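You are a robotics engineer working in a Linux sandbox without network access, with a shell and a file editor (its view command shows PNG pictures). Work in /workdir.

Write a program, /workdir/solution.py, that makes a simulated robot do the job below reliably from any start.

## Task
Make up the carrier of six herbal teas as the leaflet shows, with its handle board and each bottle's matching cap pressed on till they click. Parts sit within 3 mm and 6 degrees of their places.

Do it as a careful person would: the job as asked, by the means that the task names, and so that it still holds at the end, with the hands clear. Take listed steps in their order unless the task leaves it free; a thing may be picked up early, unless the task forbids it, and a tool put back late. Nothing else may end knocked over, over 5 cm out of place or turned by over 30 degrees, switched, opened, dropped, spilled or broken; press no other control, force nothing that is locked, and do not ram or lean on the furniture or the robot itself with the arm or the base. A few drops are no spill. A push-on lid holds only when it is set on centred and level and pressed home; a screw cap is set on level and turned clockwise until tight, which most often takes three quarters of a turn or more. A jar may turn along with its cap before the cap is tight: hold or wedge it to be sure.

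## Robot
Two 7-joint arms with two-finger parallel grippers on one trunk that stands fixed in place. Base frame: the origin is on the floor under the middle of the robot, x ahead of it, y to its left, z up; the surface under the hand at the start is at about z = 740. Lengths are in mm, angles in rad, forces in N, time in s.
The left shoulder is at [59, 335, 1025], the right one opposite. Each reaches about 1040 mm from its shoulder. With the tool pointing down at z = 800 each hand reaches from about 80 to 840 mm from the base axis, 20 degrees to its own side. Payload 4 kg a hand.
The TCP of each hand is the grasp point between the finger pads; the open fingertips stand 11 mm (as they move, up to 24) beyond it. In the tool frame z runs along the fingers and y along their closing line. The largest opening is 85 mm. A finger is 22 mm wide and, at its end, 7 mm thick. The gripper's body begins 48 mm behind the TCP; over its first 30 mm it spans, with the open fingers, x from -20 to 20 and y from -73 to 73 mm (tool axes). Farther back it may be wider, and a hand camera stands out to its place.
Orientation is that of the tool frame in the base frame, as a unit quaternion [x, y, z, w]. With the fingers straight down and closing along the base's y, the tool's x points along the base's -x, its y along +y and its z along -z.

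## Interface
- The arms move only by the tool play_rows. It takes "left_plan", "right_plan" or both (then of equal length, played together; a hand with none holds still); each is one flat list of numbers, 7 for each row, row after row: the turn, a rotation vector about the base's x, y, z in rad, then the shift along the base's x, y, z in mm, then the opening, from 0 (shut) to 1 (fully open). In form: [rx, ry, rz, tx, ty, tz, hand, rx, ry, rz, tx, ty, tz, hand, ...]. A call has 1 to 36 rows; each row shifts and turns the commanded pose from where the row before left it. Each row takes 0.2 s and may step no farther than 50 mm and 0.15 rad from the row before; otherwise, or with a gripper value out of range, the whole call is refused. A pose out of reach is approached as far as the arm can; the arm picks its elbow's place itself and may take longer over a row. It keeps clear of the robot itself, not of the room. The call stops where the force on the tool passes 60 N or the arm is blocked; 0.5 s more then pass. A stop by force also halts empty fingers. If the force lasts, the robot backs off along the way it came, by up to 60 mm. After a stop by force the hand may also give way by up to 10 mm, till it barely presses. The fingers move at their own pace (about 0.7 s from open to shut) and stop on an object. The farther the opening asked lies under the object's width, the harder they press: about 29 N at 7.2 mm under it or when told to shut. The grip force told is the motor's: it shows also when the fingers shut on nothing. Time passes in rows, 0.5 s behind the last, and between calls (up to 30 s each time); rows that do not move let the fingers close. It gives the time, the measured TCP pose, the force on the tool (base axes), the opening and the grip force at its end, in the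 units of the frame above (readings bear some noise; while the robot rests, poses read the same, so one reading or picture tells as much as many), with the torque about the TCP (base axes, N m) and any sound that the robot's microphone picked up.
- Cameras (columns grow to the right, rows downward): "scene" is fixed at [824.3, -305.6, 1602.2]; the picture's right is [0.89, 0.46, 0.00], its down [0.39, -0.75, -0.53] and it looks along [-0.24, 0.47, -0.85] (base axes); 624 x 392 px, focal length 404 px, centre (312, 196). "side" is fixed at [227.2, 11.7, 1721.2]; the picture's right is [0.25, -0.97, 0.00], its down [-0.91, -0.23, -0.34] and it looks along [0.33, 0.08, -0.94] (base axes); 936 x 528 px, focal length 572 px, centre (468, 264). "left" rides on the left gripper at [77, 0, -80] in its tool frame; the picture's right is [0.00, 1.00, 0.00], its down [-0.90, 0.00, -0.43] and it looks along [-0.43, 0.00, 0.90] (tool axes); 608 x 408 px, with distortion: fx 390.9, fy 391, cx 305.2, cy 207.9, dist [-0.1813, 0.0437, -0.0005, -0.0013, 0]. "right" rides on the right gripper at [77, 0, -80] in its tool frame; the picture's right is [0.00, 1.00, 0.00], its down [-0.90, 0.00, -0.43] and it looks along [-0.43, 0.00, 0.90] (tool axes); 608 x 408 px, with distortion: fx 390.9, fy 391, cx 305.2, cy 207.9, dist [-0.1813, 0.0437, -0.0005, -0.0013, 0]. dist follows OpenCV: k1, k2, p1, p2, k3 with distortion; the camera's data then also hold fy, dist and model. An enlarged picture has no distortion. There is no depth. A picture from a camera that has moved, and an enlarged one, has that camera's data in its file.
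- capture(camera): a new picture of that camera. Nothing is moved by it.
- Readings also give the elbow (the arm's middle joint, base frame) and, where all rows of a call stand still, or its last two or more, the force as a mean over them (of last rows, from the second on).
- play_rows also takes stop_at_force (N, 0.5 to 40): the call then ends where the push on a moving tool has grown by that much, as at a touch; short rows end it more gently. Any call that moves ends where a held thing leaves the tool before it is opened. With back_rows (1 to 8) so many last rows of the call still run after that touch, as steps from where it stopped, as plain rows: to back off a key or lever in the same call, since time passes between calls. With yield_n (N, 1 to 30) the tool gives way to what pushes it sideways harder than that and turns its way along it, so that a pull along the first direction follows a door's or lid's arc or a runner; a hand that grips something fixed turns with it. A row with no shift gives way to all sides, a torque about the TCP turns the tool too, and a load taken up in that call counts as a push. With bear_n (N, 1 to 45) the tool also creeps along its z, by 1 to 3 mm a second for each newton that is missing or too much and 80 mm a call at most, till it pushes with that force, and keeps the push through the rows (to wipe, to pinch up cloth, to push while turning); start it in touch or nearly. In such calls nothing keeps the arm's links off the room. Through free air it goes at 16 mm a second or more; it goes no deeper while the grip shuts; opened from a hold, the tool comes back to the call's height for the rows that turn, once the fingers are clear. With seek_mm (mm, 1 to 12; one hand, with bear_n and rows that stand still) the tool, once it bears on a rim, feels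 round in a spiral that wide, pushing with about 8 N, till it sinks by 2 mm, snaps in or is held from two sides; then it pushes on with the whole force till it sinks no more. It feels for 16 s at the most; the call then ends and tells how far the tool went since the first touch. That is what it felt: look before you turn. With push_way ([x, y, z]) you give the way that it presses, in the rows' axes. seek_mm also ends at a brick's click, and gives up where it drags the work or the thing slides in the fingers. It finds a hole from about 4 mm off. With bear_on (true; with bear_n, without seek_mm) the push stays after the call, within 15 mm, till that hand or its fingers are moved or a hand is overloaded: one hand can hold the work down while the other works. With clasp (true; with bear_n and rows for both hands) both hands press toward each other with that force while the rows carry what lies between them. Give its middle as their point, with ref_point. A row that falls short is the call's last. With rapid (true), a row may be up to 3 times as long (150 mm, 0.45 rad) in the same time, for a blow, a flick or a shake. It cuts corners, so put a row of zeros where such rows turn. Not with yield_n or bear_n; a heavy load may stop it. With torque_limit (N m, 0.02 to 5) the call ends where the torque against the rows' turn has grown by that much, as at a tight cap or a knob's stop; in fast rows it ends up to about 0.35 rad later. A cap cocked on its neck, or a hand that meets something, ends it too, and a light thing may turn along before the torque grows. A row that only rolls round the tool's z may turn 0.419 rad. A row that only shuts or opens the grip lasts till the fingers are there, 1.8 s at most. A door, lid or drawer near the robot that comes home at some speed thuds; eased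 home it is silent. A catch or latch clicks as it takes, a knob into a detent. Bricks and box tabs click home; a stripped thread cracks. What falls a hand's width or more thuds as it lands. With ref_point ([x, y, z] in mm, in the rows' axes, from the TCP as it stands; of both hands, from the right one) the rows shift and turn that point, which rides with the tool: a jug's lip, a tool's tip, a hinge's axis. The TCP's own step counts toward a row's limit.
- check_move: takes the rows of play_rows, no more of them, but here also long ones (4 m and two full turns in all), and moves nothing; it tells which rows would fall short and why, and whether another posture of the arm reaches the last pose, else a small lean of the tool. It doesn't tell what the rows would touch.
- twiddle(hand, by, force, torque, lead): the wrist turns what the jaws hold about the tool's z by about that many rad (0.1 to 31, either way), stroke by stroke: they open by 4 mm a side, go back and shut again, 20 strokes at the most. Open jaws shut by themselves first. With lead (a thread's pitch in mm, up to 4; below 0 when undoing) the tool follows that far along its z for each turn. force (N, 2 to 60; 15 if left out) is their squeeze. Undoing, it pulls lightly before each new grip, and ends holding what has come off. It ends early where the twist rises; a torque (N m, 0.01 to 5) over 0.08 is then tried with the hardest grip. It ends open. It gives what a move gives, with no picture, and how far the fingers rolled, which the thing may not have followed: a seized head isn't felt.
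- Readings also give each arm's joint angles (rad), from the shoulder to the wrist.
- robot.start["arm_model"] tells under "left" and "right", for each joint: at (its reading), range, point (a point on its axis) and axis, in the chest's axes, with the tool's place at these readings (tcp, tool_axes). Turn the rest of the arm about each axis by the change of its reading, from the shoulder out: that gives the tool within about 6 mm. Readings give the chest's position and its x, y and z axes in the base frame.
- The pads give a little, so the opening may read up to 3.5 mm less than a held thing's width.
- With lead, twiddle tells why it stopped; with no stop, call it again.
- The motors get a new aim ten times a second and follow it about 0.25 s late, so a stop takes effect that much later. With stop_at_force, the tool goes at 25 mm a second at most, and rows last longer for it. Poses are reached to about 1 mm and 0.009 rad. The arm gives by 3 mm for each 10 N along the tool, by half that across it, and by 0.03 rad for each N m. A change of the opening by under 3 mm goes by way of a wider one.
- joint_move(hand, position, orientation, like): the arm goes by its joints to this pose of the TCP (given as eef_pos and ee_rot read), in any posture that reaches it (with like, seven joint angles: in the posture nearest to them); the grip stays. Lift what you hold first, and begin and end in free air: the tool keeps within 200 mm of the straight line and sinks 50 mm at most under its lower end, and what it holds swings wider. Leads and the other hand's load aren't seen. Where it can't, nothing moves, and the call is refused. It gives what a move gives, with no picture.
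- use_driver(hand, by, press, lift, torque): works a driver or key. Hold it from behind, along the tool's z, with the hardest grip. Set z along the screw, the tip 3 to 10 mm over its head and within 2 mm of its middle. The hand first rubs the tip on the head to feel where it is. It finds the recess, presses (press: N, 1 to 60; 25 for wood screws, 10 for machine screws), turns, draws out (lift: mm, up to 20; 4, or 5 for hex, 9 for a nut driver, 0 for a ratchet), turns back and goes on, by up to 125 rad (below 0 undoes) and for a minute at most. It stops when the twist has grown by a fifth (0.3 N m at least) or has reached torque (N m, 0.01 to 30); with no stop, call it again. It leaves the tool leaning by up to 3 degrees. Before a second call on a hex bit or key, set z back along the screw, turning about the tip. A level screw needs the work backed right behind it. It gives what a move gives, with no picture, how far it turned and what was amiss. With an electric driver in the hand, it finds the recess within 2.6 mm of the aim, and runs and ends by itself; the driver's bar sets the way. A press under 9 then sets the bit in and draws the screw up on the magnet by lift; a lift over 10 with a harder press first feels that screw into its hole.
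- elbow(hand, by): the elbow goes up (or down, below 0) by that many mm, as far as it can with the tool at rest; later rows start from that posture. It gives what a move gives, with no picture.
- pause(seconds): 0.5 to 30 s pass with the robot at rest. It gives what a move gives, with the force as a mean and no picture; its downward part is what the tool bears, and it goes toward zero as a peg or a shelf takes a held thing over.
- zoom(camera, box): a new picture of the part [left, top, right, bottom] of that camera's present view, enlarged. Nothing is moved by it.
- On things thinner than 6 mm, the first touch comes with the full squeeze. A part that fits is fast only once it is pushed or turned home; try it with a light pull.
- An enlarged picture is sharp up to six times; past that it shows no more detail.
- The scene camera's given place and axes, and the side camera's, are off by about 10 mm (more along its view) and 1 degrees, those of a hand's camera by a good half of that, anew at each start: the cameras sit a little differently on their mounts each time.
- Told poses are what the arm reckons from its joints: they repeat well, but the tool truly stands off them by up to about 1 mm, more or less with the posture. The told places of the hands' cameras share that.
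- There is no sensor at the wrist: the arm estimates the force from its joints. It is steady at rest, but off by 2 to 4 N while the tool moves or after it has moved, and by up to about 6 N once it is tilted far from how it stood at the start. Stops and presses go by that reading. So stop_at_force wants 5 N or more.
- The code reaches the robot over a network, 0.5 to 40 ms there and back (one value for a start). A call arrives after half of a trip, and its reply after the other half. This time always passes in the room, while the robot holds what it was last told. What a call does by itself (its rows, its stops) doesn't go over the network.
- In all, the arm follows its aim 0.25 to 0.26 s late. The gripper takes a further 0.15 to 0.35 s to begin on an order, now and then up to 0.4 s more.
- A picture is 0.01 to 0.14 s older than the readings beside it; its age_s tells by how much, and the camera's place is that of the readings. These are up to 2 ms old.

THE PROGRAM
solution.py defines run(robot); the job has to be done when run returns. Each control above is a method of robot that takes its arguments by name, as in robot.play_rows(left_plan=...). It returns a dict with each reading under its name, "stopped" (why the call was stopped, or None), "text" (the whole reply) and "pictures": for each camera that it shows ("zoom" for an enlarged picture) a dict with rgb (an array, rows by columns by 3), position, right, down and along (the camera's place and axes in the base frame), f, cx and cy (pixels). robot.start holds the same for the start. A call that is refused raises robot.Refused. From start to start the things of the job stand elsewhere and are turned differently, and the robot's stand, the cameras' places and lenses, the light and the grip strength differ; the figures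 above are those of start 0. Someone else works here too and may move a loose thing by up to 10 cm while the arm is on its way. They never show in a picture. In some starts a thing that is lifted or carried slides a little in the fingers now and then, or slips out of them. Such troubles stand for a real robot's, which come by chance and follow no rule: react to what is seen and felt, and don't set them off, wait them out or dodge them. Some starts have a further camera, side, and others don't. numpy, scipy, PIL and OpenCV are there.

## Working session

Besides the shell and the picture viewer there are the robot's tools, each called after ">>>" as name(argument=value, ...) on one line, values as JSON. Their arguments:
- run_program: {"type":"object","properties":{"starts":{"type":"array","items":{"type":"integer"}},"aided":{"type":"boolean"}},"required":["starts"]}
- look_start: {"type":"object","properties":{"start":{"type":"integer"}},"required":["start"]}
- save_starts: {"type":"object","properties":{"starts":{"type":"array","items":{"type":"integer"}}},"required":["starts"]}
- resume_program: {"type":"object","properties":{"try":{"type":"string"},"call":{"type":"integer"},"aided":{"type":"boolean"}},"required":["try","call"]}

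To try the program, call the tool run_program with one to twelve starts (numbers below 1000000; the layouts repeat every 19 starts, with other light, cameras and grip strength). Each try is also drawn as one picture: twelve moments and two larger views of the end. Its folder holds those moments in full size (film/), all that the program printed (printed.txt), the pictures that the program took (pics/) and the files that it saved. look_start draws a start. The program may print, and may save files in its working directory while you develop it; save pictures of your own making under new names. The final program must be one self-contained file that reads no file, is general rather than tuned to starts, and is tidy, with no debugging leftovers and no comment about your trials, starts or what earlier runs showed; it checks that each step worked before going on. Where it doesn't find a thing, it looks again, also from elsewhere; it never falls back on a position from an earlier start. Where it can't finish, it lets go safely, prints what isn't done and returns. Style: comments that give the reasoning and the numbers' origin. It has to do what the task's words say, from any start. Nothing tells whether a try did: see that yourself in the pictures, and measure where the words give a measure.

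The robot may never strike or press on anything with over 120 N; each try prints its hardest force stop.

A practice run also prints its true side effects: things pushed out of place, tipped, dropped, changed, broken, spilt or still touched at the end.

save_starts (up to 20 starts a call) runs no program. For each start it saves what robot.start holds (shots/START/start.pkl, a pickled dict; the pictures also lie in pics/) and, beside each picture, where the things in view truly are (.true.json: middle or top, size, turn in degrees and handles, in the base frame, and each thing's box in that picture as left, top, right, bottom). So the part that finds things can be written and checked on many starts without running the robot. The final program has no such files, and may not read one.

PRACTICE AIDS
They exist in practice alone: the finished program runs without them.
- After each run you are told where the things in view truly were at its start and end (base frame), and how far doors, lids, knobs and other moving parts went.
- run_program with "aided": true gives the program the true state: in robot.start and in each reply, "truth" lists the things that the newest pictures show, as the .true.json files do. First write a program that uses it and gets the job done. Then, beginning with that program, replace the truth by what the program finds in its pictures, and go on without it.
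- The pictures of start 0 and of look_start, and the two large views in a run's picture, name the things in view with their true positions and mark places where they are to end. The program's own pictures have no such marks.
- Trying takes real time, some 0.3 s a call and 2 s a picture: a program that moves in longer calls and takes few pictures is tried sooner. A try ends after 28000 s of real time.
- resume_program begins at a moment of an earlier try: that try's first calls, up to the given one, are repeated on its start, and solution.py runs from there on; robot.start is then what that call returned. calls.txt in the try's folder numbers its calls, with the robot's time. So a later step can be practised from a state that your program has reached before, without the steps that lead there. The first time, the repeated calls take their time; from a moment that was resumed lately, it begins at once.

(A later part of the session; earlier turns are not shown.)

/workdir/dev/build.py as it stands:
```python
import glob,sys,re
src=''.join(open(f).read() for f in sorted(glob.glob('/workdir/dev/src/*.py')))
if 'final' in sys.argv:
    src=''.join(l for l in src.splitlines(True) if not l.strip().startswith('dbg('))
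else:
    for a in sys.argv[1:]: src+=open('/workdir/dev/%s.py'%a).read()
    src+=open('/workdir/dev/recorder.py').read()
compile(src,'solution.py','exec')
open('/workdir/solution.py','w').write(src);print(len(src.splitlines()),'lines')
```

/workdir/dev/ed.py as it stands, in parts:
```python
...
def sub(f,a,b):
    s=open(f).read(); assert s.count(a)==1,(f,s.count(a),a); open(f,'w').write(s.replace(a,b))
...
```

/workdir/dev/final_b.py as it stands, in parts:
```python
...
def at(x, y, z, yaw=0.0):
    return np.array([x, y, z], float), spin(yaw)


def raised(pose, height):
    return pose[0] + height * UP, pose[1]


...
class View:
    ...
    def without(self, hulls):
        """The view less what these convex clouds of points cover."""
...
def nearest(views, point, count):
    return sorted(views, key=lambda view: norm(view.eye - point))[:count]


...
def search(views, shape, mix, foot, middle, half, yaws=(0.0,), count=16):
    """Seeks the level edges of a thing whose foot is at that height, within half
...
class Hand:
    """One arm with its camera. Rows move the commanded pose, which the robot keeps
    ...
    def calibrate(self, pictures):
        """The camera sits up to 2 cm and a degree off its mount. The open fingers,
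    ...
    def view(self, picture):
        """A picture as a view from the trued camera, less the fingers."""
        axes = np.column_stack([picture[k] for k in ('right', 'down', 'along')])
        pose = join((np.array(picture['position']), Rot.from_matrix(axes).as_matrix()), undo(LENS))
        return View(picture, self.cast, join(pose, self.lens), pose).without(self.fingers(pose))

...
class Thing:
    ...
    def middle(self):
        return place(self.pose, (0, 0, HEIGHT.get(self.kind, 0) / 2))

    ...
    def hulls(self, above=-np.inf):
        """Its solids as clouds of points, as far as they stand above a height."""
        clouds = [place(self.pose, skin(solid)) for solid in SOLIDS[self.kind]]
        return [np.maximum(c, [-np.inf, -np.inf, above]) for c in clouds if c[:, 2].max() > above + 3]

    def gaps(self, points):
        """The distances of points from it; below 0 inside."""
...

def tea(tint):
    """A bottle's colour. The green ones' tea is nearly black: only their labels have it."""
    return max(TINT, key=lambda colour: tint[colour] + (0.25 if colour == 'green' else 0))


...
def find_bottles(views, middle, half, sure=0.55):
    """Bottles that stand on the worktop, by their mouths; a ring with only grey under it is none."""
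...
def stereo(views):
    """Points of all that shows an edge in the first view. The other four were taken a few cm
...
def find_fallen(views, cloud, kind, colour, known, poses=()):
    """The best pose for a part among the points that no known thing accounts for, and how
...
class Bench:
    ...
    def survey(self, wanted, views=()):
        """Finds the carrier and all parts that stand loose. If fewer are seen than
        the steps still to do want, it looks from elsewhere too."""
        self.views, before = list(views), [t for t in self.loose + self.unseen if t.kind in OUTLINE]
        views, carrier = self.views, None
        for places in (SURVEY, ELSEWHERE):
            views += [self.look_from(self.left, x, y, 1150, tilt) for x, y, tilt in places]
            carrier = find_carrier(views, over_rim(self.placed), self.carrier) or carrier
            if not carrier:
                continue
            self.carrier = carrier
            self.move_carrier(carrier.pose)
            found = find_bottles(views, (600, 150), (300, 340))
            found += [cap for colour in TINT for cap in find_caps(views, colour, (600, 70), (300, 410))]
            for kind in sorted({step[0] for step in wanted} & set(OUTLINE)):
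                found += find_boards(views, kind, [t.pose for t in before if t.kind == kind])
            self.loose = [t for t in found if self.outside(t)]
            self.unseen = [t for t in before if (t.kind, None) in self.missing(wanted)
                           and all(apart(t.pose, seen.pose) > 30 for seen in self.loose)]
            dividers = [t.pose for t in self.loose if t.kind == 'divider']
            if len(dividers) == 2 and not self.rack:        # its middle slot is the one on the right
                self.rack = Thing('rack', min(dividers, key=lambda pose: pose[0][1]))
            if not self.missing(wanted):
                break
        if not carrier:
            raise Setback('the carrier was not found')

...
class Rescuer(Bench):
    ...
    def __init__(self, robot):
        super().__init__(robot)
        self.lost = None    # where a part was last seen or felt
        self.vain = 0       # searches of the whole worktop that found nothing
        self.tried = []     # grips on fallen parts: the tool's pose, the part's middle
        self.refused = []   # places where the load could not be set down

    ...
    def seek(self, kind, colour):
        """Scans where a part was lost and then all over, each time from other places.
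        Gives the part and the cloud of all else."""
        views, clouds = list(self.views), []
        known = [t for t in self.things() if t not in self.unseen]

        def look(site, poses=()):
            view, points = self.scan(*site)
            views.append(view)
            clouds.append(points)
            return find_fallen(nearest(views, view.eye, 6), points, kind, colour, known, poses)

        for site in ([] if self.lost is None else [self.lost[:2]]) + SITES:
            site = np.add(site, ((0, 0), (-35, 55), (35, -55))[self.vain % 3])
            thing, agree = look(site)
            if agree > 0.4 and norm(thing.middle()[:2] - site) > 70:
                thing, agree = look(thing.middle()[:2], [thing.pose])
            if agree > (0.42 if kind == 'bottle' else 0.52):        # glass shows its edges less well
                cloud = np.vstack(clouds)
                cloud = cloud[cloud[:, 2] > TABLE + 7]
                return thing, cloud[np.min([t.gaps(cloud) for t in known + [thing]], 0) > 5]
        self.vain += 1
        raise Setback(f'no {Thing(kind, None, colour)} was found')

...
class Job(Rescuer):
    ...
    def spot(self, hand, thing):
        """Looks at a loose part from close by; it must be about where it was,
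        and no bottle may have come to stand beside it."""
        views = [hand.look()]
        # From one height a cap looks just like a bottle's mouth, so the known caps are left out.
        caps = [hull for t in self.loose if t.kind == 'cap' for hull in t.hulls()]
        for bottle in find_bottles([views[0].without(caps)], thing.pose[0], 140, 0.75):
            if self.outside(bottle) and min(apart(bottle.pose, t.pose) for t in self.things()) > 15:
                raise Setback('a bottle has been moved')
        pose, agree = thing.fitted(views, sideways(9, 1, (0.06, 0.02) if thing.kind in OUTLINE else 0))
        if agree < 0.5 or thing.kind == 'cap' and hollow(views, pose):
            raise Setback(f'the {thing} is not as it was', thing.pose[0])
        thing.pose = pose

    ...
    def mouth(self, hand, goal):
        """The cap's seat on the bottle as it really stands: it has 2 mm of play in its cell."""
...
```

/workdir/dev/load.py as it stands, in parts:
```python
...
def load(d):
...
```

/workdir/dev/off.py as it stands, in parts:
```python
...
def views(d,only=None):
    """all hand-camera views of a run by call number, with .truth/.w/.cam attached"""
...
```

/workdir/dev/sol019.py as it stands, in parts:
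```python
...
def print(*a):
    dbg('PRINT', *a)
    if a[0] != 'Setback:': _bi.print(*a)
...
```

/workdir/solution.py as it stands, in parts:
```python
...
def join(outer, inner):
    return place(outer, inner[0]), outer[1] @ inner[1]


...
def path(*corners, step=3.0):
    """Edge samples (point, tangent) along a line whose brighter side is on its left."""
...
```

```bash
cd /workdir && sed -n 895,1110p solution.py | sed -n 20,220p; awk 'NR%12==0' runs/031_start108/calls.txt | tr '\n' ';' | cut -c1-2500; echo; cat runs/031_start108/printed.txt; cat runs/031_start108/pics/002_right.json | head -c 900
```

```text
    first = views[0]
    rays, size = rays_of(first), first.clear.shape
    # Gleams and the hand's shadow move with the camera, so only fine detail is compared.
    detail = [view.rgb - cv2.GaussianBlur(view.rgb, (0, 0), 2.5) for view in views]
    drops = 1 / np.linspace(1 / (first.eye[2] - TABLE + 15), 1 / (first.eye[2] - TABLE - 185), 90)
    costs = np.zeros((len(drops), *size), np.float32)
    for k, drop in enumerate(drops):
        # One point for the middle of each 4 x 4 pixels is enough: the map between views is smooth.
        plane = first.eye + drop * rays[2::4, 2::4] - 0.5 * drop * (rays[2::4, 2::4] - rays[1::4, 1::4])
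        each = []
        for view, image in zip(views[1:], detail[1:]):
            uv = cv2.resize(view.pixels(plane).astype(np.float32), size[::-1])
            unlike = cv2.transform(cv2.absdiff(view.read(image, uv), detail[0]), np.ones((1, 3), np.float32))
            each.append(cv2.blur(np.where(view.sees(uv), np.minimum(unlike, 30), 30), (5, 5)))
        # Of two opposite views, one may have the point hidden.
        costs[k] = np.minimum(each[0], each[2]) + np.minimum(each[1], each[3])
    best = np.clip(costs.argmin(0), 1, len(drops) - 2)
    a, b, c = (np.take_along_axis(costs, (best + k)[None], 0)[0] for k in (-1, 0, 1))
    # A height counts if no other comes within a third of it, and if its neighbours count too.
    rival = np.where(np.abs(np.arange(len(drops))[:, None, None] - best) > 4, costs, np.inf).min(0)
    good = (rival > 1.35 * b + 1.0) & (b <= np.minimum(a, c)) & (first.clear > 0)
    good &= cv2.blur(good.astype(np.float32), (5, 5)) > 0.5
    # An edge lends its height to the pixels beside it: only its crest is kept.
    good &= cv2.Canny(first.rgb.astype(np.uint8), 8, 16, L2gradient=True) > 0
    step = best + 0.5 * (a - c) / np.maximum(a - 2 * b + c, 1e-3)
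    points = (first.eye + rays * np.interp(step, np.arange(len(drops)), drops)[..., None])[good]
    return points[cKDTree(points).query(points, 5)[0][:, -1] < 4]


def flipped(thing):
    return join(thing.pose, (HEIGHT[thing.kind] * UP, np.diag([1.0, -1, -1])))


def silhouette(kind, eye):
    """The edges that a part shows to an eye anywhere in its frame."""
    if kind in OUTLINE:
        rows = outline(kind)
        narrow = ((eye - rows[:, :3]) * np.cross(rows[:, 3:], (0, -1, 0))).sum(1) > 0
        rows[:, 1] = np.where(narrow, -2.5, 2.5) * np.sign(eye[1])
        return rows
    corners, ringed = PROFILE[kind]
    corners, rows = np.array([(r, 0, z) for r, z in corners], float), []
    far, toward = np.hypot(*eye[:2]) + 1e-6, np.arctan2(eye[1], eye[0])
    for r, _, z, dr, _, dz in path(*corners):
        grazing = (r + dr * (eye[2] - z) / dz) / far if dz > 0.5 else 2
        for a in toward + np.array([1, -1]) * np.arccos(grazing) if abs(grazing) < 0.9 else ():
            rows.append([r * np.cos(a), r * np.sin(a), z, dr * np.cos(a), dr * np.sin(a), dz])
    for k in ringed:
        circle = ring(corners[k, 0], corners[k, 2])
        out, up = circle[:, :2] @ eye[:2] / corners[k, 0] - corners[k, 0], eye[2] - corners[k, 2]
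        facing = [dz * out - dr * up > 0.1 * np.hypot(dr, dz) * norm(eye)
                  for dr, _, dz in np.diff(corners[k - 1:k + 2], axis=0)]
        rows += list(circle[facing[0] | facing[1]])
    return np.array(rows)


def features(kind):
    """Where on a part the stereo finds points: a board's outline, a cap's rims, all over a bottle."""
    if kind in OUTLINE:
        return outline(kind)[:, :3]
    if kind == 'cap':
        return rings(((19, 14.5), (19, 0), (17, 0)))
    return rings(path(*[(r, 0, z) for r, z in PROFILE[kind][0][1:]], step=2)[:, [0, 2]])


def triangles(points, count, size, rng):
    """Chance triples of points no farther apart than size: their sides, middles and axes."""
    a, b, c = points[rng.integers(len(points), size=(3, 12 * count))]
    sides = norm([b - a, c - b, a - c], axis=2).T
    normal = np.cross(b - a, c - a)
    keep = np.nonzero((sides.max(1) < size) & (norm(normal, axis=1) > 0.02 * size ** 2))[0][:count]
    x, z = ((v / norm(v, axis=1, keepdims=True)) for v in ((b - a)[keep], normal[keep]))
    return sides[keep], (a + b + c)[keep] / 3, np.stack([x, np.cross(z, x), z], -1)


def guesses(kind, cloud, count=10):
    """Poses in which a part passes through most points of a cloud. Triangles of the cloud are
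    laid on like triangles of the part; the best of these are drawn onto their nearest points."""
    rng, model = np.random.default_rng(0), features(kind)
    cloud = cloud[np.unique(np.round(cloud / 3), axis=0, return_index=True)[1]]
    size = np.ptp(model, axis=0).max()
    if len(cloud) < 20:
        return []
    there, here = triangles(cloud, 20000, size, rng), triangles(model, 200000, size, rng)
    if not len(there[0]):
        return []
    like = cKDTree(here[0]).query(there[0], 4)[1].ravel()
    axes = np.repeat(there[2], 4, 0) @ here[2][like].transpose(0, 2, 1)
    places = np.repeat(there[1], 4, 0) - np.einsum('kij,kj->ki', axes, here[1][like])
    lowest = places[:, 2] + (axes[:, 2] @ model[::len(model) // 40].T).min(1)
    places, axes = places[lowest > TABLE - 8], axes[lowest > TABLE - 8]
    # A table of the part's nearest point for each 2 mm cell round it.
    corner = model.min(0) - 12
    ticks = [np.arange(a, b + 12, 2.0) for a, b in zip(corner, model.max(0))]
    cells = np.stack(np.meshgrid(*ticks, indexing='ij'), -1)
    table = model[cKDTree(model).query(cells)[1]].astype(np.float32)

    def match(points, places, axes, blur):
        local = (points[None] - places[:, None]).astype(np.float32) @ axes.astype(np.float32)
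        index = np.clip(((local - corner) / 2).round().astype(int), 0, np.array(table.shape[:3]) - 1)
        near = table[index[..., 0], index[..., 1], index[..., 2]]
        return near, np.exp(-0.5 * ((local - near) ** 2).sum(2) / blur ** 2)

    some = cloud[rng.permutation(len(cloud))[:250]]
    score = np.hstack([match(some, places[k:k + 2000], axes[k:k + 2000], 3.5)[1].sum(1)
                       for k in range(0, len(places) + 1, 2000)])
    best = np.argsort(-score)[:300]
    places, axes = places[best], axes[best]
    for blur in np.linspace(5, 2, 16):      # down to the stereo's scatter
        near, weight = match(cloud, places, axes, blur)
        share = weight[..., None] / (weight.sum(1)[:, None, None] + 1e-9)
        mine, theirs = (share * near).sum(1), (share * cloud).sum(1)
        pairs = (share * (cloud - theirs[:, None])).transpose(0, 2, 1) @ (near - mine[:, None])
        u, _, v = np.linalg.svd(pairs)
        u[..., 2] *= np.sign(np.linalg.det(u @ v))[:, None]
        axes = u @ v
        places = theirs - np.einsum('kij,kj->ki', axes, mine)
    found = []
    for k in np.argsort(-weight.sum(1)):
        if all(norm(places[k] - p) + 60 * norm(axes[k, :, 2] - a[:, 2]) > 12 for p, a in found):
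            found.append((places[k], axes[k]))
    return found[:count]


def fit_freely(views, kind, pose, slack=4.0, swing=0.08):
    """Fits a part that may lie any way; a round one has no turn about its own axis."""
    middle = at(0, 0, HEIGHT[kind] / 2)

    def edges(eye):
        return silhouette(kind, eye + middle[0]) - np.r_[middle[0], 0, 0, 0]

    turns = swing, swing, swing * (kind in OUTLINE)
    pose, agree = fit(views, edges, None, join(pose, middle), (slack, slack, slack, *turns), 3.5)
    return join(pose, undo(middle)), agree


def laid_flat(board):
    """A board's pose flat on the worktop, under where its middle is."""
    normal = board.pose[1][:, 1] * np.sign(board.pose[1][2, 1])
    axes = turn(np.cross(normal, UP) / np.sinc(angle(normal, UP) / np.pi)) @ board.pose[1]
    return np.r_[board.middle()[:2], TABLE + 2.5] - axes[:, 2] * HEIGHT[board.kind] / 2, axes


def judge(views, thing, known):
    """Fits a part in any pose, less what known things in front of it hide; the first of these
    is the carrier. Gives how well its edges agree, or 0 if it is not of the right colour,
    passes through something or is a known part."""
    level = thing.middle()[2] + 6
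    hidden = [hull for t in known if apart(t.pose, thing.pose) < 300 for hull in t.hulls(level)]
    views = [view.without(hidden) for view in views]
    thing.pose, agree = fit_freely(views, thing.kind, thing.pose)
    if thing.kind == 'cap' and thing.pose[1][2, 2] < 0:     # its edges fit either way up
        thing.pose = flipped(thing)
    if thing.kind == 'divider' and slot_lead(views, thing.pose) < 0:
        thing.pose, agree = fit_freely(views, thing.kind, flipped(thing))
    x, _, z = thing.middle()
    if thing.kind in OUTLINE and z < TABLE + 4.5 and abs(thing.pose[1][2, 1]) > 0.985:
        thing.pose = laid_flat(thing)
    if x > 790 and z > TABLE + 28:      # a picture on the leaflet, which stands behind the work
        return 0
    tint = thing.tint(views)
    fitting = tint[thing.colour or 'wood'] > 0.6
    if thing.kind == 'cap' and hollow(views, thing.pose):
        thing.pose = flipped(thing)
    elif thing.kind == 'cap':
        fitting &= not slotted(views, thing.pose, thing.colour)
    elif thing.kind == 'bottle':        # in a cell of the carrier its label is hidden
        in_cell = known[0].gaps(thing.pose[0]) < 4
        fitting = tea(tint) == thing.colour and (tint[thing.colour] > 0.12 or in_cell)
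    points = place(thing.pose, features(thing.kind))
    free = points[:, 2].min() > TABLE - 8 and all((t.gaps(points) < -1.5).mean() < 0.1 for t in known)
    new = all(t.kind != thing.kind or norm(t.middle() - thing.middle()) > 8 for t in known)
    return agree * fitting * free * new


def find_fallen(views, cloud, kind, colour, known, poses=()):
    """The best pose for a part among the points that no known thing accounts for, and how
    well it agrees. Past x = 820 stands the leaflet, and no hand reaches anything there."""
    points = cloud[(cloud[:, 2] > TABLE + 2) & (cloud[:, 0] < 820)]
    points = points[np.min([t.gaps(points) for t in known], 0) > 2.5]
    if kind != 'bottle':        # only points beside the part's colour, in two views out of three
        votes = np.zeros(len(points))
        for view in views:
            painted = colour_map(view.rgb.reshape(-1, 3))[colour or 'wood'].reshape(view.clear.shape)
            uv = view.pixels(points[None])
            beside = view.read(cv2.dilate(painted.astype(np.float32), np.ones((7, 7))), uv) > 0.5
            votes += (view.sees(uv) * np.where(beside, 1, -2))[0]
        points = points[votes > 0]
    # A part that still stands shows little but its top, so that is sought too.
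    peaks = []
    if kind in OUTLINE:
        high = points[np.abs(points[:, 2] - TABLE - HEIGHT[kind] - 5) < 12]
        for top in high[:: 1 + len(high) // 3]:
            peaks += search(views, board_top(kind), WOOD, top[2] - HEIGHT[kind], top, 60,
                            np.arange(-90, 90, 3.0), 1)
    elif kind == 'bottle':
        peaks = search(views, MOUTH, BLUE, TABLE + FLOOR, known[0].pose[0], 100, count=6)
12 18.9 s play_rows;24 45.2 s play_rows;36 63.5 s play_rows;48 80.2 s play_rows;60 94.5 s capture;72 116.0 s play_rows;84 140.0 s play_rows;96 160.3 s play_rows;108 180.3 s play_rows;120 192.7 s capture;132 211.9 s play_rows;144 233.9 s play_rows;156 248.5 s play_rows;168 261.2 s capture;180 281.6 s play_rows;192 303.3 s play_rows;204 319.0 s capture;216 341.4 s capture;228 357.0 s play_rows;240 368.6 s play_rows;252 385.6 s capture;264 408.0 s play_rows;276 426.1 s capture;288 476.2 s play_rows;300 495.8 s play_rows;312 524.0 s play_rows;324 535.5 s play_rows;336 553.5 s play_rows;348 572.0 s capture;360 594.2 s play_rows;372 611.5 s capture;384 649.0 s play_rows;396 678.1 s play_rows;408 705.8 s play_rows;420 721.8 s play_rows;432 740.1 s capture;444 762.4 s play_rows;456 786.2 s play_rows;468 808.0 s capture;480 833.2 s play_rows;492 857.2 s capture;504 885.7 s play_rows;516 906.2 s capture;528 931.6 s play_rows;540 950.8 s capture;552 971.0 s play_rows;564 993.3 s capture;576 1026.6 s play_rows;588 1040.9 s play_rows;600 1058.8 s capture;612 1081.1 s play_rows;624 1101.5 s capture;636 1123.3 s play_rows;648 1144.8 s capture;660 1169.3 s play_rows;672 1194.7 s capture;684 1217.6 s play_rows;696 1233.9 s capture;708 1266.7 s play_rows;720 1285.2 s play_rows;732 1298.7 s play_rows;744 1317.2 s play_rows;756 1335.8 s play_rows;768 1360.2 s capture;780 1383.3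 s play_rows;792 1409.7 s capture;804 1433.5 s play_rows;816 1453.2 s capture;828 1488.4 s play_rows;840 1513.2 s play_rows;852 1532.3 s capture;864 1550.0 s play_rows;876 1572.7 s capture;888 1589.7 s play_rows;900 1605.2 s capture;912 1628.3 s elbow;

Setback: the red bottle has slipped out
Setback: the green bottle has slipped out
Setback: no green bottle was found
Setback: no green bottle was found
Setback: no green bottle was found
Not done: 1 green bottle, 2 yellow cap, 2 red cap, 2 green cap
{"position": [478.5, -150.7, 1116.0], "right": [1.0, -0.0032, 0.0025], "down": [-0.0039, -0.9379, 0.3468], "along": [0.0012, -0.3468, -0.9379], "f": 390.9, "cx": 305.2, "cy": 207.9, "fy": 391.0, "dist": [-0.1813, 0.0437, -0.0005, -0.0013, 0], "model": "radial", "age_s": 0.029}
```

```bash
cd /workdir && sed -n '/^def find_fallen/,/^# -----/p' solution.py | tail -18; python - <<'E'
import json,glob,os,re
fs=sorted(glob.glob('runs/031_start108/pics/*.json'),key=lambda f:int(os.path.basename(f).split('_')[0]))
out=[]
for f in fs:
    n=os.path.basename(f)[:-5]
    if int(n.split('_')[0])<215: continue
    d=json.load(open(f))
    if 'position' in d: out.append('%s(%d,%d,%d)'%(n.replace('_left','L').replace('_right','R'),*d['position']))
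print(' '.join(out))
E
```

```text
            votes += (view.sees(uv) * np.where(beside, 1, -2))[0]
        points = points[votes > 0]
    # A part that still stands shows little but its top, so that is sought too.
    peaks = []
    if kind in OUTLINE:
        high = points[np.abs(points[:, 2] - TABLE - HEIGHT[kind] - 5) < 12]
        for top in high[:: 1 + len(high) // 3]:
            peaks += search(views, board_top(kind), WOOD, top[2] - HEIGHT[kind], top, 60,
                            np.arange(-90, 90, 3.0), 1)
    elif kind == 'bottle':
        peaks = search(views, MOUTH, BLUE, TABLE + FLOOR, known[0].pose[0], 100, count=6)
    else:
        peaks = search(views, CAP_TOP, TINT[colour], TABLE, views[0].eye, 170, count=4)
    things = [Thing(kind, pose, colour) for pose in [*poses, *guesses(kind, points), *map(FIRST, peaks)]]
    return max([(thing, judge(views, thing, known)) for thing in things] + [(None, 0)], key=SECOND)


# ---------------------------------------------------------------- the bench
215L(688,140,1066) 223L(699,139,1052) 225L(604,292,1042) 227L(605,292,993) 231L(605,292,966) 234L(770,67,1163) 237L(780,64,1056) 245L(771,64,1040) 247L(611,180,1043) 249L(611,180,994) 253L(612,180,966) 263L(589,311,1150) 265L(699,311,1149) 267L(700,81,1150) 269L(699,-98,1149) 271L(588,-59,1150) 273L(568,131,1151) 276L(519,230,1151) 278L(640,391,1150) 280L(750,200,1149) 283L(728,-19,1150) 285L(636,-147,1151) 287L(518,-80,1151) 291L(566,152,1110) 293L(606,152,1110) 295L(566,192,1109) 297L(526,151,1109) 299L(567,111,1110) 302L(575,261,1110) 305L(616,260,1109) 307L(574,301,1110) 309L(535,261,1110) 311L(575,220,1109) 315L(581,364,878) 326L(452,-49,1094) 327R(455,-169,1246) 329R(464,-117,1181) 356L(590,308,1149) 358L(700,309,1150) 360L(699,79,1150) 362L(699,-101,1151) 364L(589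,-60,1150) 366L(569,130,1150) 368L(519,229,1151) 370L(640,390,1150) 372L(750,199,1149) 375L(730,-21,1149) 377L(636,-148,1151) 379L(519,-79,1150) 382L(567,152,1110) 384L(607,151,1109) 386L(567,191,1109) 388L(527,151,1110) 390L(567,111,1109) 394L(719,-69,1109) 396L(760,-70,1110) 398L(720,-29,1110) 400L(679,-69,1110) 402L(719,-109,1109) 405L(649,120,1110) 407L(690,119,1109) 409L(649,160,1110) 411L(610,120,1110) 413L(650,79,1109) 417L(558,-90,1110) 419L(600,-90,1109) 421L(559,-49,1110) 423L(520,-89,1109) 425L(560,-130,1109) 428R(520,-231,1109) 430R(560,-232,1109) 432R(520,-191,1110) 434R(480,-231,1109) 436R(521,-272,1109) 440R(546,-286,1002) 463L(590,309,1150) 466L(700,310,1150) 468L(699,79,1150) 470L(700,-99,1150) 472L(589,-60,1149) 474L(570,130,1150) 476L(519,229,1150) 478L(640,390,1150) 481L(750,200,1150) 483L(729,-20,1149) 486L(637,-147,1152) 488L(519,-78,1151) 491L(567,150,1109) 493L(606,151,1110) 495L(566,191,1110) 497L(526,151,1109) 499L(567,111,1109) 502L(719,-70,1109) 504L(760,-69,1110) 506L(719,-29,1110) 508L(680,-70,1110) 511L(719,-110,1110) 514L(650,119,1110) 516L(690,119,1109) 518L(650,159,1110) 520L(610,119,1110) 522L(650,79,1110) 525R(554,-204,1110) 528R(594,-203,1110) 530R(555,-163,1109) 532R(515,-204,1109) 534R(555,-242,1110) 537L(560,-90,1109) 539L(600,-88,1110) 541L(559,-50,1110) 543L(521,-89,1110) 545L(560,-129,1110) 549R(680,-240,1110) 551R(720,-240,1109) 553R(679,-200,1110) 555R(639,-240,1110) 557R(680,-280,1109) 560R(554,-200,1110) 562R(595,-199,1110) 564R(555,-160,1110) 566R(515,-200,1110) 568R(555,-240,1110) 572L(689,310,1111) 574L(730,310,1109) 576L(689,349,1110) 578L(649,309,1110) 580L(688,270,1109) 583L(519,279,1110) 585L(560,280,1109) 587L(520,320,1110) 589L(479,280,1110) 591L(519,241,1110) 594L(519,60,1109) 596L(560,59,1109) 598L(519,100,1110) 600L(479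,59,1110) 602L(520,19,1109) 606R(556,-200,1109) 608R(596,-201,1110) 610R(555,-160,1110) 612R(515,-200,1110) 614R(554,-239,1110) 617R(518,-300,1110) 619R(560,-300,1110) 621R(519,-260,1110) 623R(480,-300,1110) 625R(520,-339,1109) 633L(590,310,1150) 635L(700,310,1150) 638L(699,79,1149) 640L(701,-99,1151) 642L(589,-59,1150) 644L(569,129,1149) 646L(519,229,1150) 648L(640,389,1149) 651L(748,200,1150) 653L(728,-20,1150) 655L(637,-147,1151) 657L(519,-80,1150) 660L(532,207,1109) 662L(571,206,1110) 664L(532,246,1109) 666L(491,206,1110) 668L(532,166,1109) 672L(695,-14,1110) 674L(735,-14,1109) 676L(694,24,1110) 678L(654,-15,1110) 680L(695,-55,1109) 683L(614,174,1110) 685L(656,175,1109) 687L(614,214,1109) 689L(575,174,1109) 691L(615,136,1110) 694L(523,-35,1110) 696L(565,-34,1109) 698L(523,5,1109) 700L(485,-35,1110) 702L(525,-74,1108) 706R(645,-184,1110) 708R(685,-185,1110) 710R(644,-145,1110) 712R(604,-185,1110) 714R(644,-225,1110) 718L(655,359,1110) 721L(694,359,1110) 723L(654,399,1109) 725L(614,360,1110) 727L(654,319,1109) 730L(519,335,1110) 732L(560,335,1109) 734L(519,375,1110) 736L(479,335,1110) 738L(520,295,1110) 742L(519,114,1110) 744L(560,114,1109) 746L(519,155,1110) 748L(479,114,1110) 750L(520,75,1109) 753R(555,-199,1109) 755R(596,-200,1110) 757R(555,-160,1110) 759R(515,-200,1110) 761R(555,-240,1109) 764R(519,-244,1110) 766R(560,-244,1109) 768R(519,-204,1109) 770R(479,-245,1109) 772R(520,-284,1109) 780L(591,310,1150) 784L(699,309,1149) 786L(700,79,1150) 788L(700,-99,1150) 790L(591,-60,1148) 792L(569,130,1149) 794L(520,229,1150) 796L(640,390,1149) 798L(749,200,1148) 801L(730,-18,1150) 803L(636,-147,1151) 805L(520,-80,1149) 808L(602,96,1109) 810L(642,96,1109) 812L(602,136,1110) 814L(562,96,1109) 816L(602,56,1110) 819R(555,-201,1109) 821R(596,-201,1110) 823R(555,-160,1110) 826R(515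,-201,1110) 828R(555,-239,1110) 831R(718,-125,1110) 833R(759,-125,1109) 835R(719,-85,1110) 837R(679,-124,1110) 839R(720,-164,1111) 842L(684,65,1109) 844L(724,64,1110) 846L(685,105,1110) 848L(644,65,1109) 850L(685,25,1110) 853R(556,-203,1110) 855R(594,-202,1110) 857R(554,-163,1110) 859R(514,-204,1110) 862R(556,-243,1110) 865R(594,-144,1110) 867R(635,-144,1109) 869R(594,-105,1110) 871R(554,-144,1110) 873R(596,-184,1110) 876R(714,-294,1109) 878R(755,-295,1110) 880R(713,-254,1110) 882R(673,-294,1110) 884R(714,-334,1109) 887R(554,-200,1110) 889R(593,-199,1109) 891R(552,-159,1110) 893R(513,-199,1110) 895R(554,-239,1110) 899L(720,254,1109) 901L(760,255,1109) 903L(720,294,1110) 905L(680,254,1109) 907L(719,214,1109) 910L(534,225,1109) 912L(575,225,1109) 914L(534,265,1109) 916L(494,224,1110) 918L(535,184,1109) 921L(518,3,1110) 923L(560,4,1109) 925L(519,44,1110) 927L(479,4,1110) 929L(520,-35,1109) 932R(556,-200,1110) 934R(594,-200,1110) 936R(555,-160,1110) 938R(515,-200,1110) 940R(556,-240,1109) 943R(535,-355,1109) 945R(574,-355,1109) 947R(534,-315,1110) 950R(495,-355,1110) 952R(535,-394,1109) 955R(553,-199,1110) 957R(593,-198,1111) 959R(553,-158,1110) 961R(513,-199,1110) 963R(553,-239,1109) 972L(631,135,1119) 975L(682,135,1119) 978L(730,135,1119)
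```

```bash
cd /workdir/dev && cat lib.py | head -40; cat ed.py; sed -n 1,60p off.py; cat replay.py | head -60
```

```text
import glob,sys
for _f in sorted(glob.glob('/workdir/dev/src/*.py')): exec(compile(open(_f).read(),_f,'exec'),globals())
sys.path.insert(0,'/workdir/dev')
from data import shots,load
from mont import mont
import pickle,time
np.set_printoptions(precision=2,suppress=True,linewidth=200,sign=' ')
def dbg(*a): pass
def draw(view,shape,pose,im=None,k=3,col=(0,255,255)):
    if im is None: im=cv2.resize((255*(np.clip(view.rgb,0,255)/255.)**.6*(0.7+0.3*view.clear[...,None])).astype(np.uint8),None,fx=k,fy=k,interpolation=cv2.INTER_CUBIC)
    if callable(shape): shape=shape((view.eye-pose[0])@pose[1])
    for u,v in (view.pixels(place(pose,shape[:,:3]))+.5)*k-.5: cv2.circle(im,(int(round(u)),int(round(v))),1 if k>1 else 0,col,-1)
    return im
H='/workdir/dev/src/30_hand.py';B='/workdir/dev/src/50_bench.py';R='/workdir/dev/src/60_rescue.py';J='/workdir/dev/src/70_job.py';T='/workdir/dev/src/40_things.py';F='/workdir/dev/src/45_fallen.py';V='/workdir/dev/src/20_vision.py';P='/workdir/dev/src/00_head.py'
def sub(f,a,b):
    s=open(f).read(); assert s.count(a)==1,(f,s.count(a),a); open(f,'w').write(s.replace(a,b))
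def between(f,a,b,new):
    s=open(f).read();i=s.index(a);j=s.index(b,i) if b else len(s);open(f,'w').write(s[:i]+new+s[j:])
from lib import *
class Fake:
    def __init__(s,start): s.start=start
def views(d,only=None):
    """all hand-camera views of a run by call number, with .truth/.w/.cam attached"""
    S=shots(d);start=load(d)[0][3];out={}
    for cam in('left','right'):
        V=[s for s in S if s['cam']==cam and not s['zoom']];h=Hand(Fake(start),cam)
        h.calibrate([s['pic'] for s in V[:3]])
        for s in V:
            if only and s['n'] not in only: continue
            h.opening=s['w'];v=h.view(s['pic']);v.truth,v.w,v.cam=s['truth'],s['w'],cam;out[s['n'] or cam]=v
    return out,S[0]['truth']
"""replays a recorded run through the current source; stops (raises Stop) when call `until` is asked for"""
from lib import *
class Stop(BaseException): pass
class Replay:
    class Refused(Exception): pass
    def __init__(s,d,until):
        s.L=load(d);s.start=s.L[0][3];s.n=0;s.until=until
    def __getattr__(s,name):
        def call(**k):
            s.n+=1
            if s.n>=s.until or s.n>=len(s.L): raise Stop()
            n,nm,kk,r=s.L[s.n]
            if nm!=name: print('DIVERGED at',n,nm,name);raise Stop()
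            if 'refused' in r: raise s.Refused(r['refused'])
            return r
        return call
def replay(d,until,extra=None):
    import lib
    if extra: exec(open('/workdir/dev/%s.py'%extra).read(),lib.__dict__)
    r=Replay(d,until);job=lib.Job(r)
    try: job.work()
    except Stop: pass
    job.robot=job.left.robot=job.right.robot=None
    return job,r
```

```bash
cd /workdir/dev && cat > e1.py <<'E'
from ed import *
sub(B,"found = find_bottles(views, (600, 150), (300, 340))","found = find_bottles(views, (600, 115), (300, 375))")
sub(F,"""    elif kind == 'bottle':
        peaks = search(""","""    elif kind == 'bottle':
        for bottle in find_bottles([view.without(caps_of(known)) for view in views], views[0].eye, 170, 0.7):
            if bottle.colour == colour and all(t.gaps(raised(bottle.pose, 6)[0]) > 0 for t in known):
                return bottle, 1.0
        peaks = search(""")
sub(T,'''def tea(tint):''','''def caps_of(things):
    """The caps among these things: from one height, a cap looks just like a bottle's mouth."""
    return [hull for t in things if t.kind == 'cap' for hull in t.hulls()]


def tea(tint):''')
sub(J,"""        # From one height a cap looks just like a bottle's mouth, so the known caps are left out.
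        caps = [hull for t in self.loose if t.kind == 'cap' for hull in t.hulls()]
        for bottle in find_bottles([views[0].without(caps)], thing.pose[0], 140, 0.75):""","""        for bottle in find_bottles([views[0].without(caps_of(self.loose))], thing.pose[0], 140, 0.75):""")
sub(R,"""                cloud = np.vstack(clouds)
""","""                self.vain, cloud = 0, np.vstack(clouds)
""")
sub(R,"self.vain = 0       # searches of the whole worktop that found nothing","self.vain = 0       # searches of the whole worktop in a row that found nothing")
E
python e1.py && cat > t_108.py <<'E'
from lib import *
import json,os
from PIL import Image
class Fake:
    def __init__(s,start): s.start=start
start=pickle.load(open('/workdir/shots/13/start.pkl','rb'))
D='/workdir/runs/031_start108/pics/'
def pic(n):
    d=json.load(open(D+n+'.json'));d['rgb']=np.array(Image.open(D+n+'.png').convert('RGB'));return d
hs={}
for side,ns in (('left',(0,9,11)),('right',(0,2,5))):
    h=Hand(Fake(start),side);h.opening=85.2;print(h.calibrate([pic('%03d_%s'%(n,side)) for n in ns]));hs[side]=h
def v(n):
    side='left' if os.path.exists(D+'%03d_left.png'%n) else 'right'
    return hs[side].view(pic('%03d_%s'%(n,side)))
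for ns in ([356,358,360,362,364,366],[356,358,360,362,364,366,368,370,372,375,377,379],[463,466,468,470,472,474]):
    V=[v(n) for n in ns]
    print([(str(b),b.pose[0].round()) for b in find_bottles(V,(600,115),(300,375))])
S=[v(n) for n in [463,466,468,470,472,474,476,478,481,483,486,488]]
known=[Thing('carrier',at(681,136,740,-7))]+[Thing('cap',at(x,y,740),c) for x,y,c in ((544,84,'yellow'),(406,-144,'yellow'),(426,-28,'red'),(523,-58,'red'),(509,-121,'green'),(637,-35,'green'))]
known+=[Thing('bottle',at(x,y,748),c) for x,y,c in ((718,192,'yellow'),(658,198,'yellow'),(710,132,'red'),(651,139,'red'),(704,73,'green'))]
for ns in ([491,493,495,497,499],[502,504,506,508,511],[514,516,518,520,522],[525,528,530,532,534],[537,539,541,543,545],[549,551,553,555,557],[594,596,598,600,602],[617,619,621,623,625]):
    V=[v(n) for n in ns];t0=time.time()
    t,a=find_fallen(nearest(S+[V[0]],V[0].eye,6),stereo(V),'bottle','green',known)
    print(V[0].eye.round(),t and t.middle().round(),'%.2f'%a,'%.1fs'%(time.time()-t0))
E
python t_108.py
```

```text
True
True
[('green bottle', array([ 492., -233.,  739.]))]
[('green bottle', array([ 492., -232.,  741.])), ('green bottle', array([ 704.,   72.,  749.]))]
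[('green bottle', array([ 555., -201.,  741.]))]
[  564.   146.  1111.] [ 624.  110.  824.] 0.00 13.2s
[ 717.  -76. 1111.] [ 555. -201.  803.] 1.00 6.4s
[  648.   115.  1112.] [753. -19. 770.] 0.00 15.6s
[ 560. -207. 1111.] [ 555. -201.  803.] 1.00 7.3s
[ 557.  -95. 1110.] [ 555. -201.  803.] 1.00 7.9s
[ 685. -243. 1112.] [ 555. -201.  803.] 1.00 6.1s
[  517.    55.  1111.] [ 556. -201.  805.] 0.74 13.2s
[ 524. -303. 1111.] [ 555. -200.  802.] 0.00 14.8s
```

```bash
cd /workdir; python dev/build.py
```

```text
2293 lines
```

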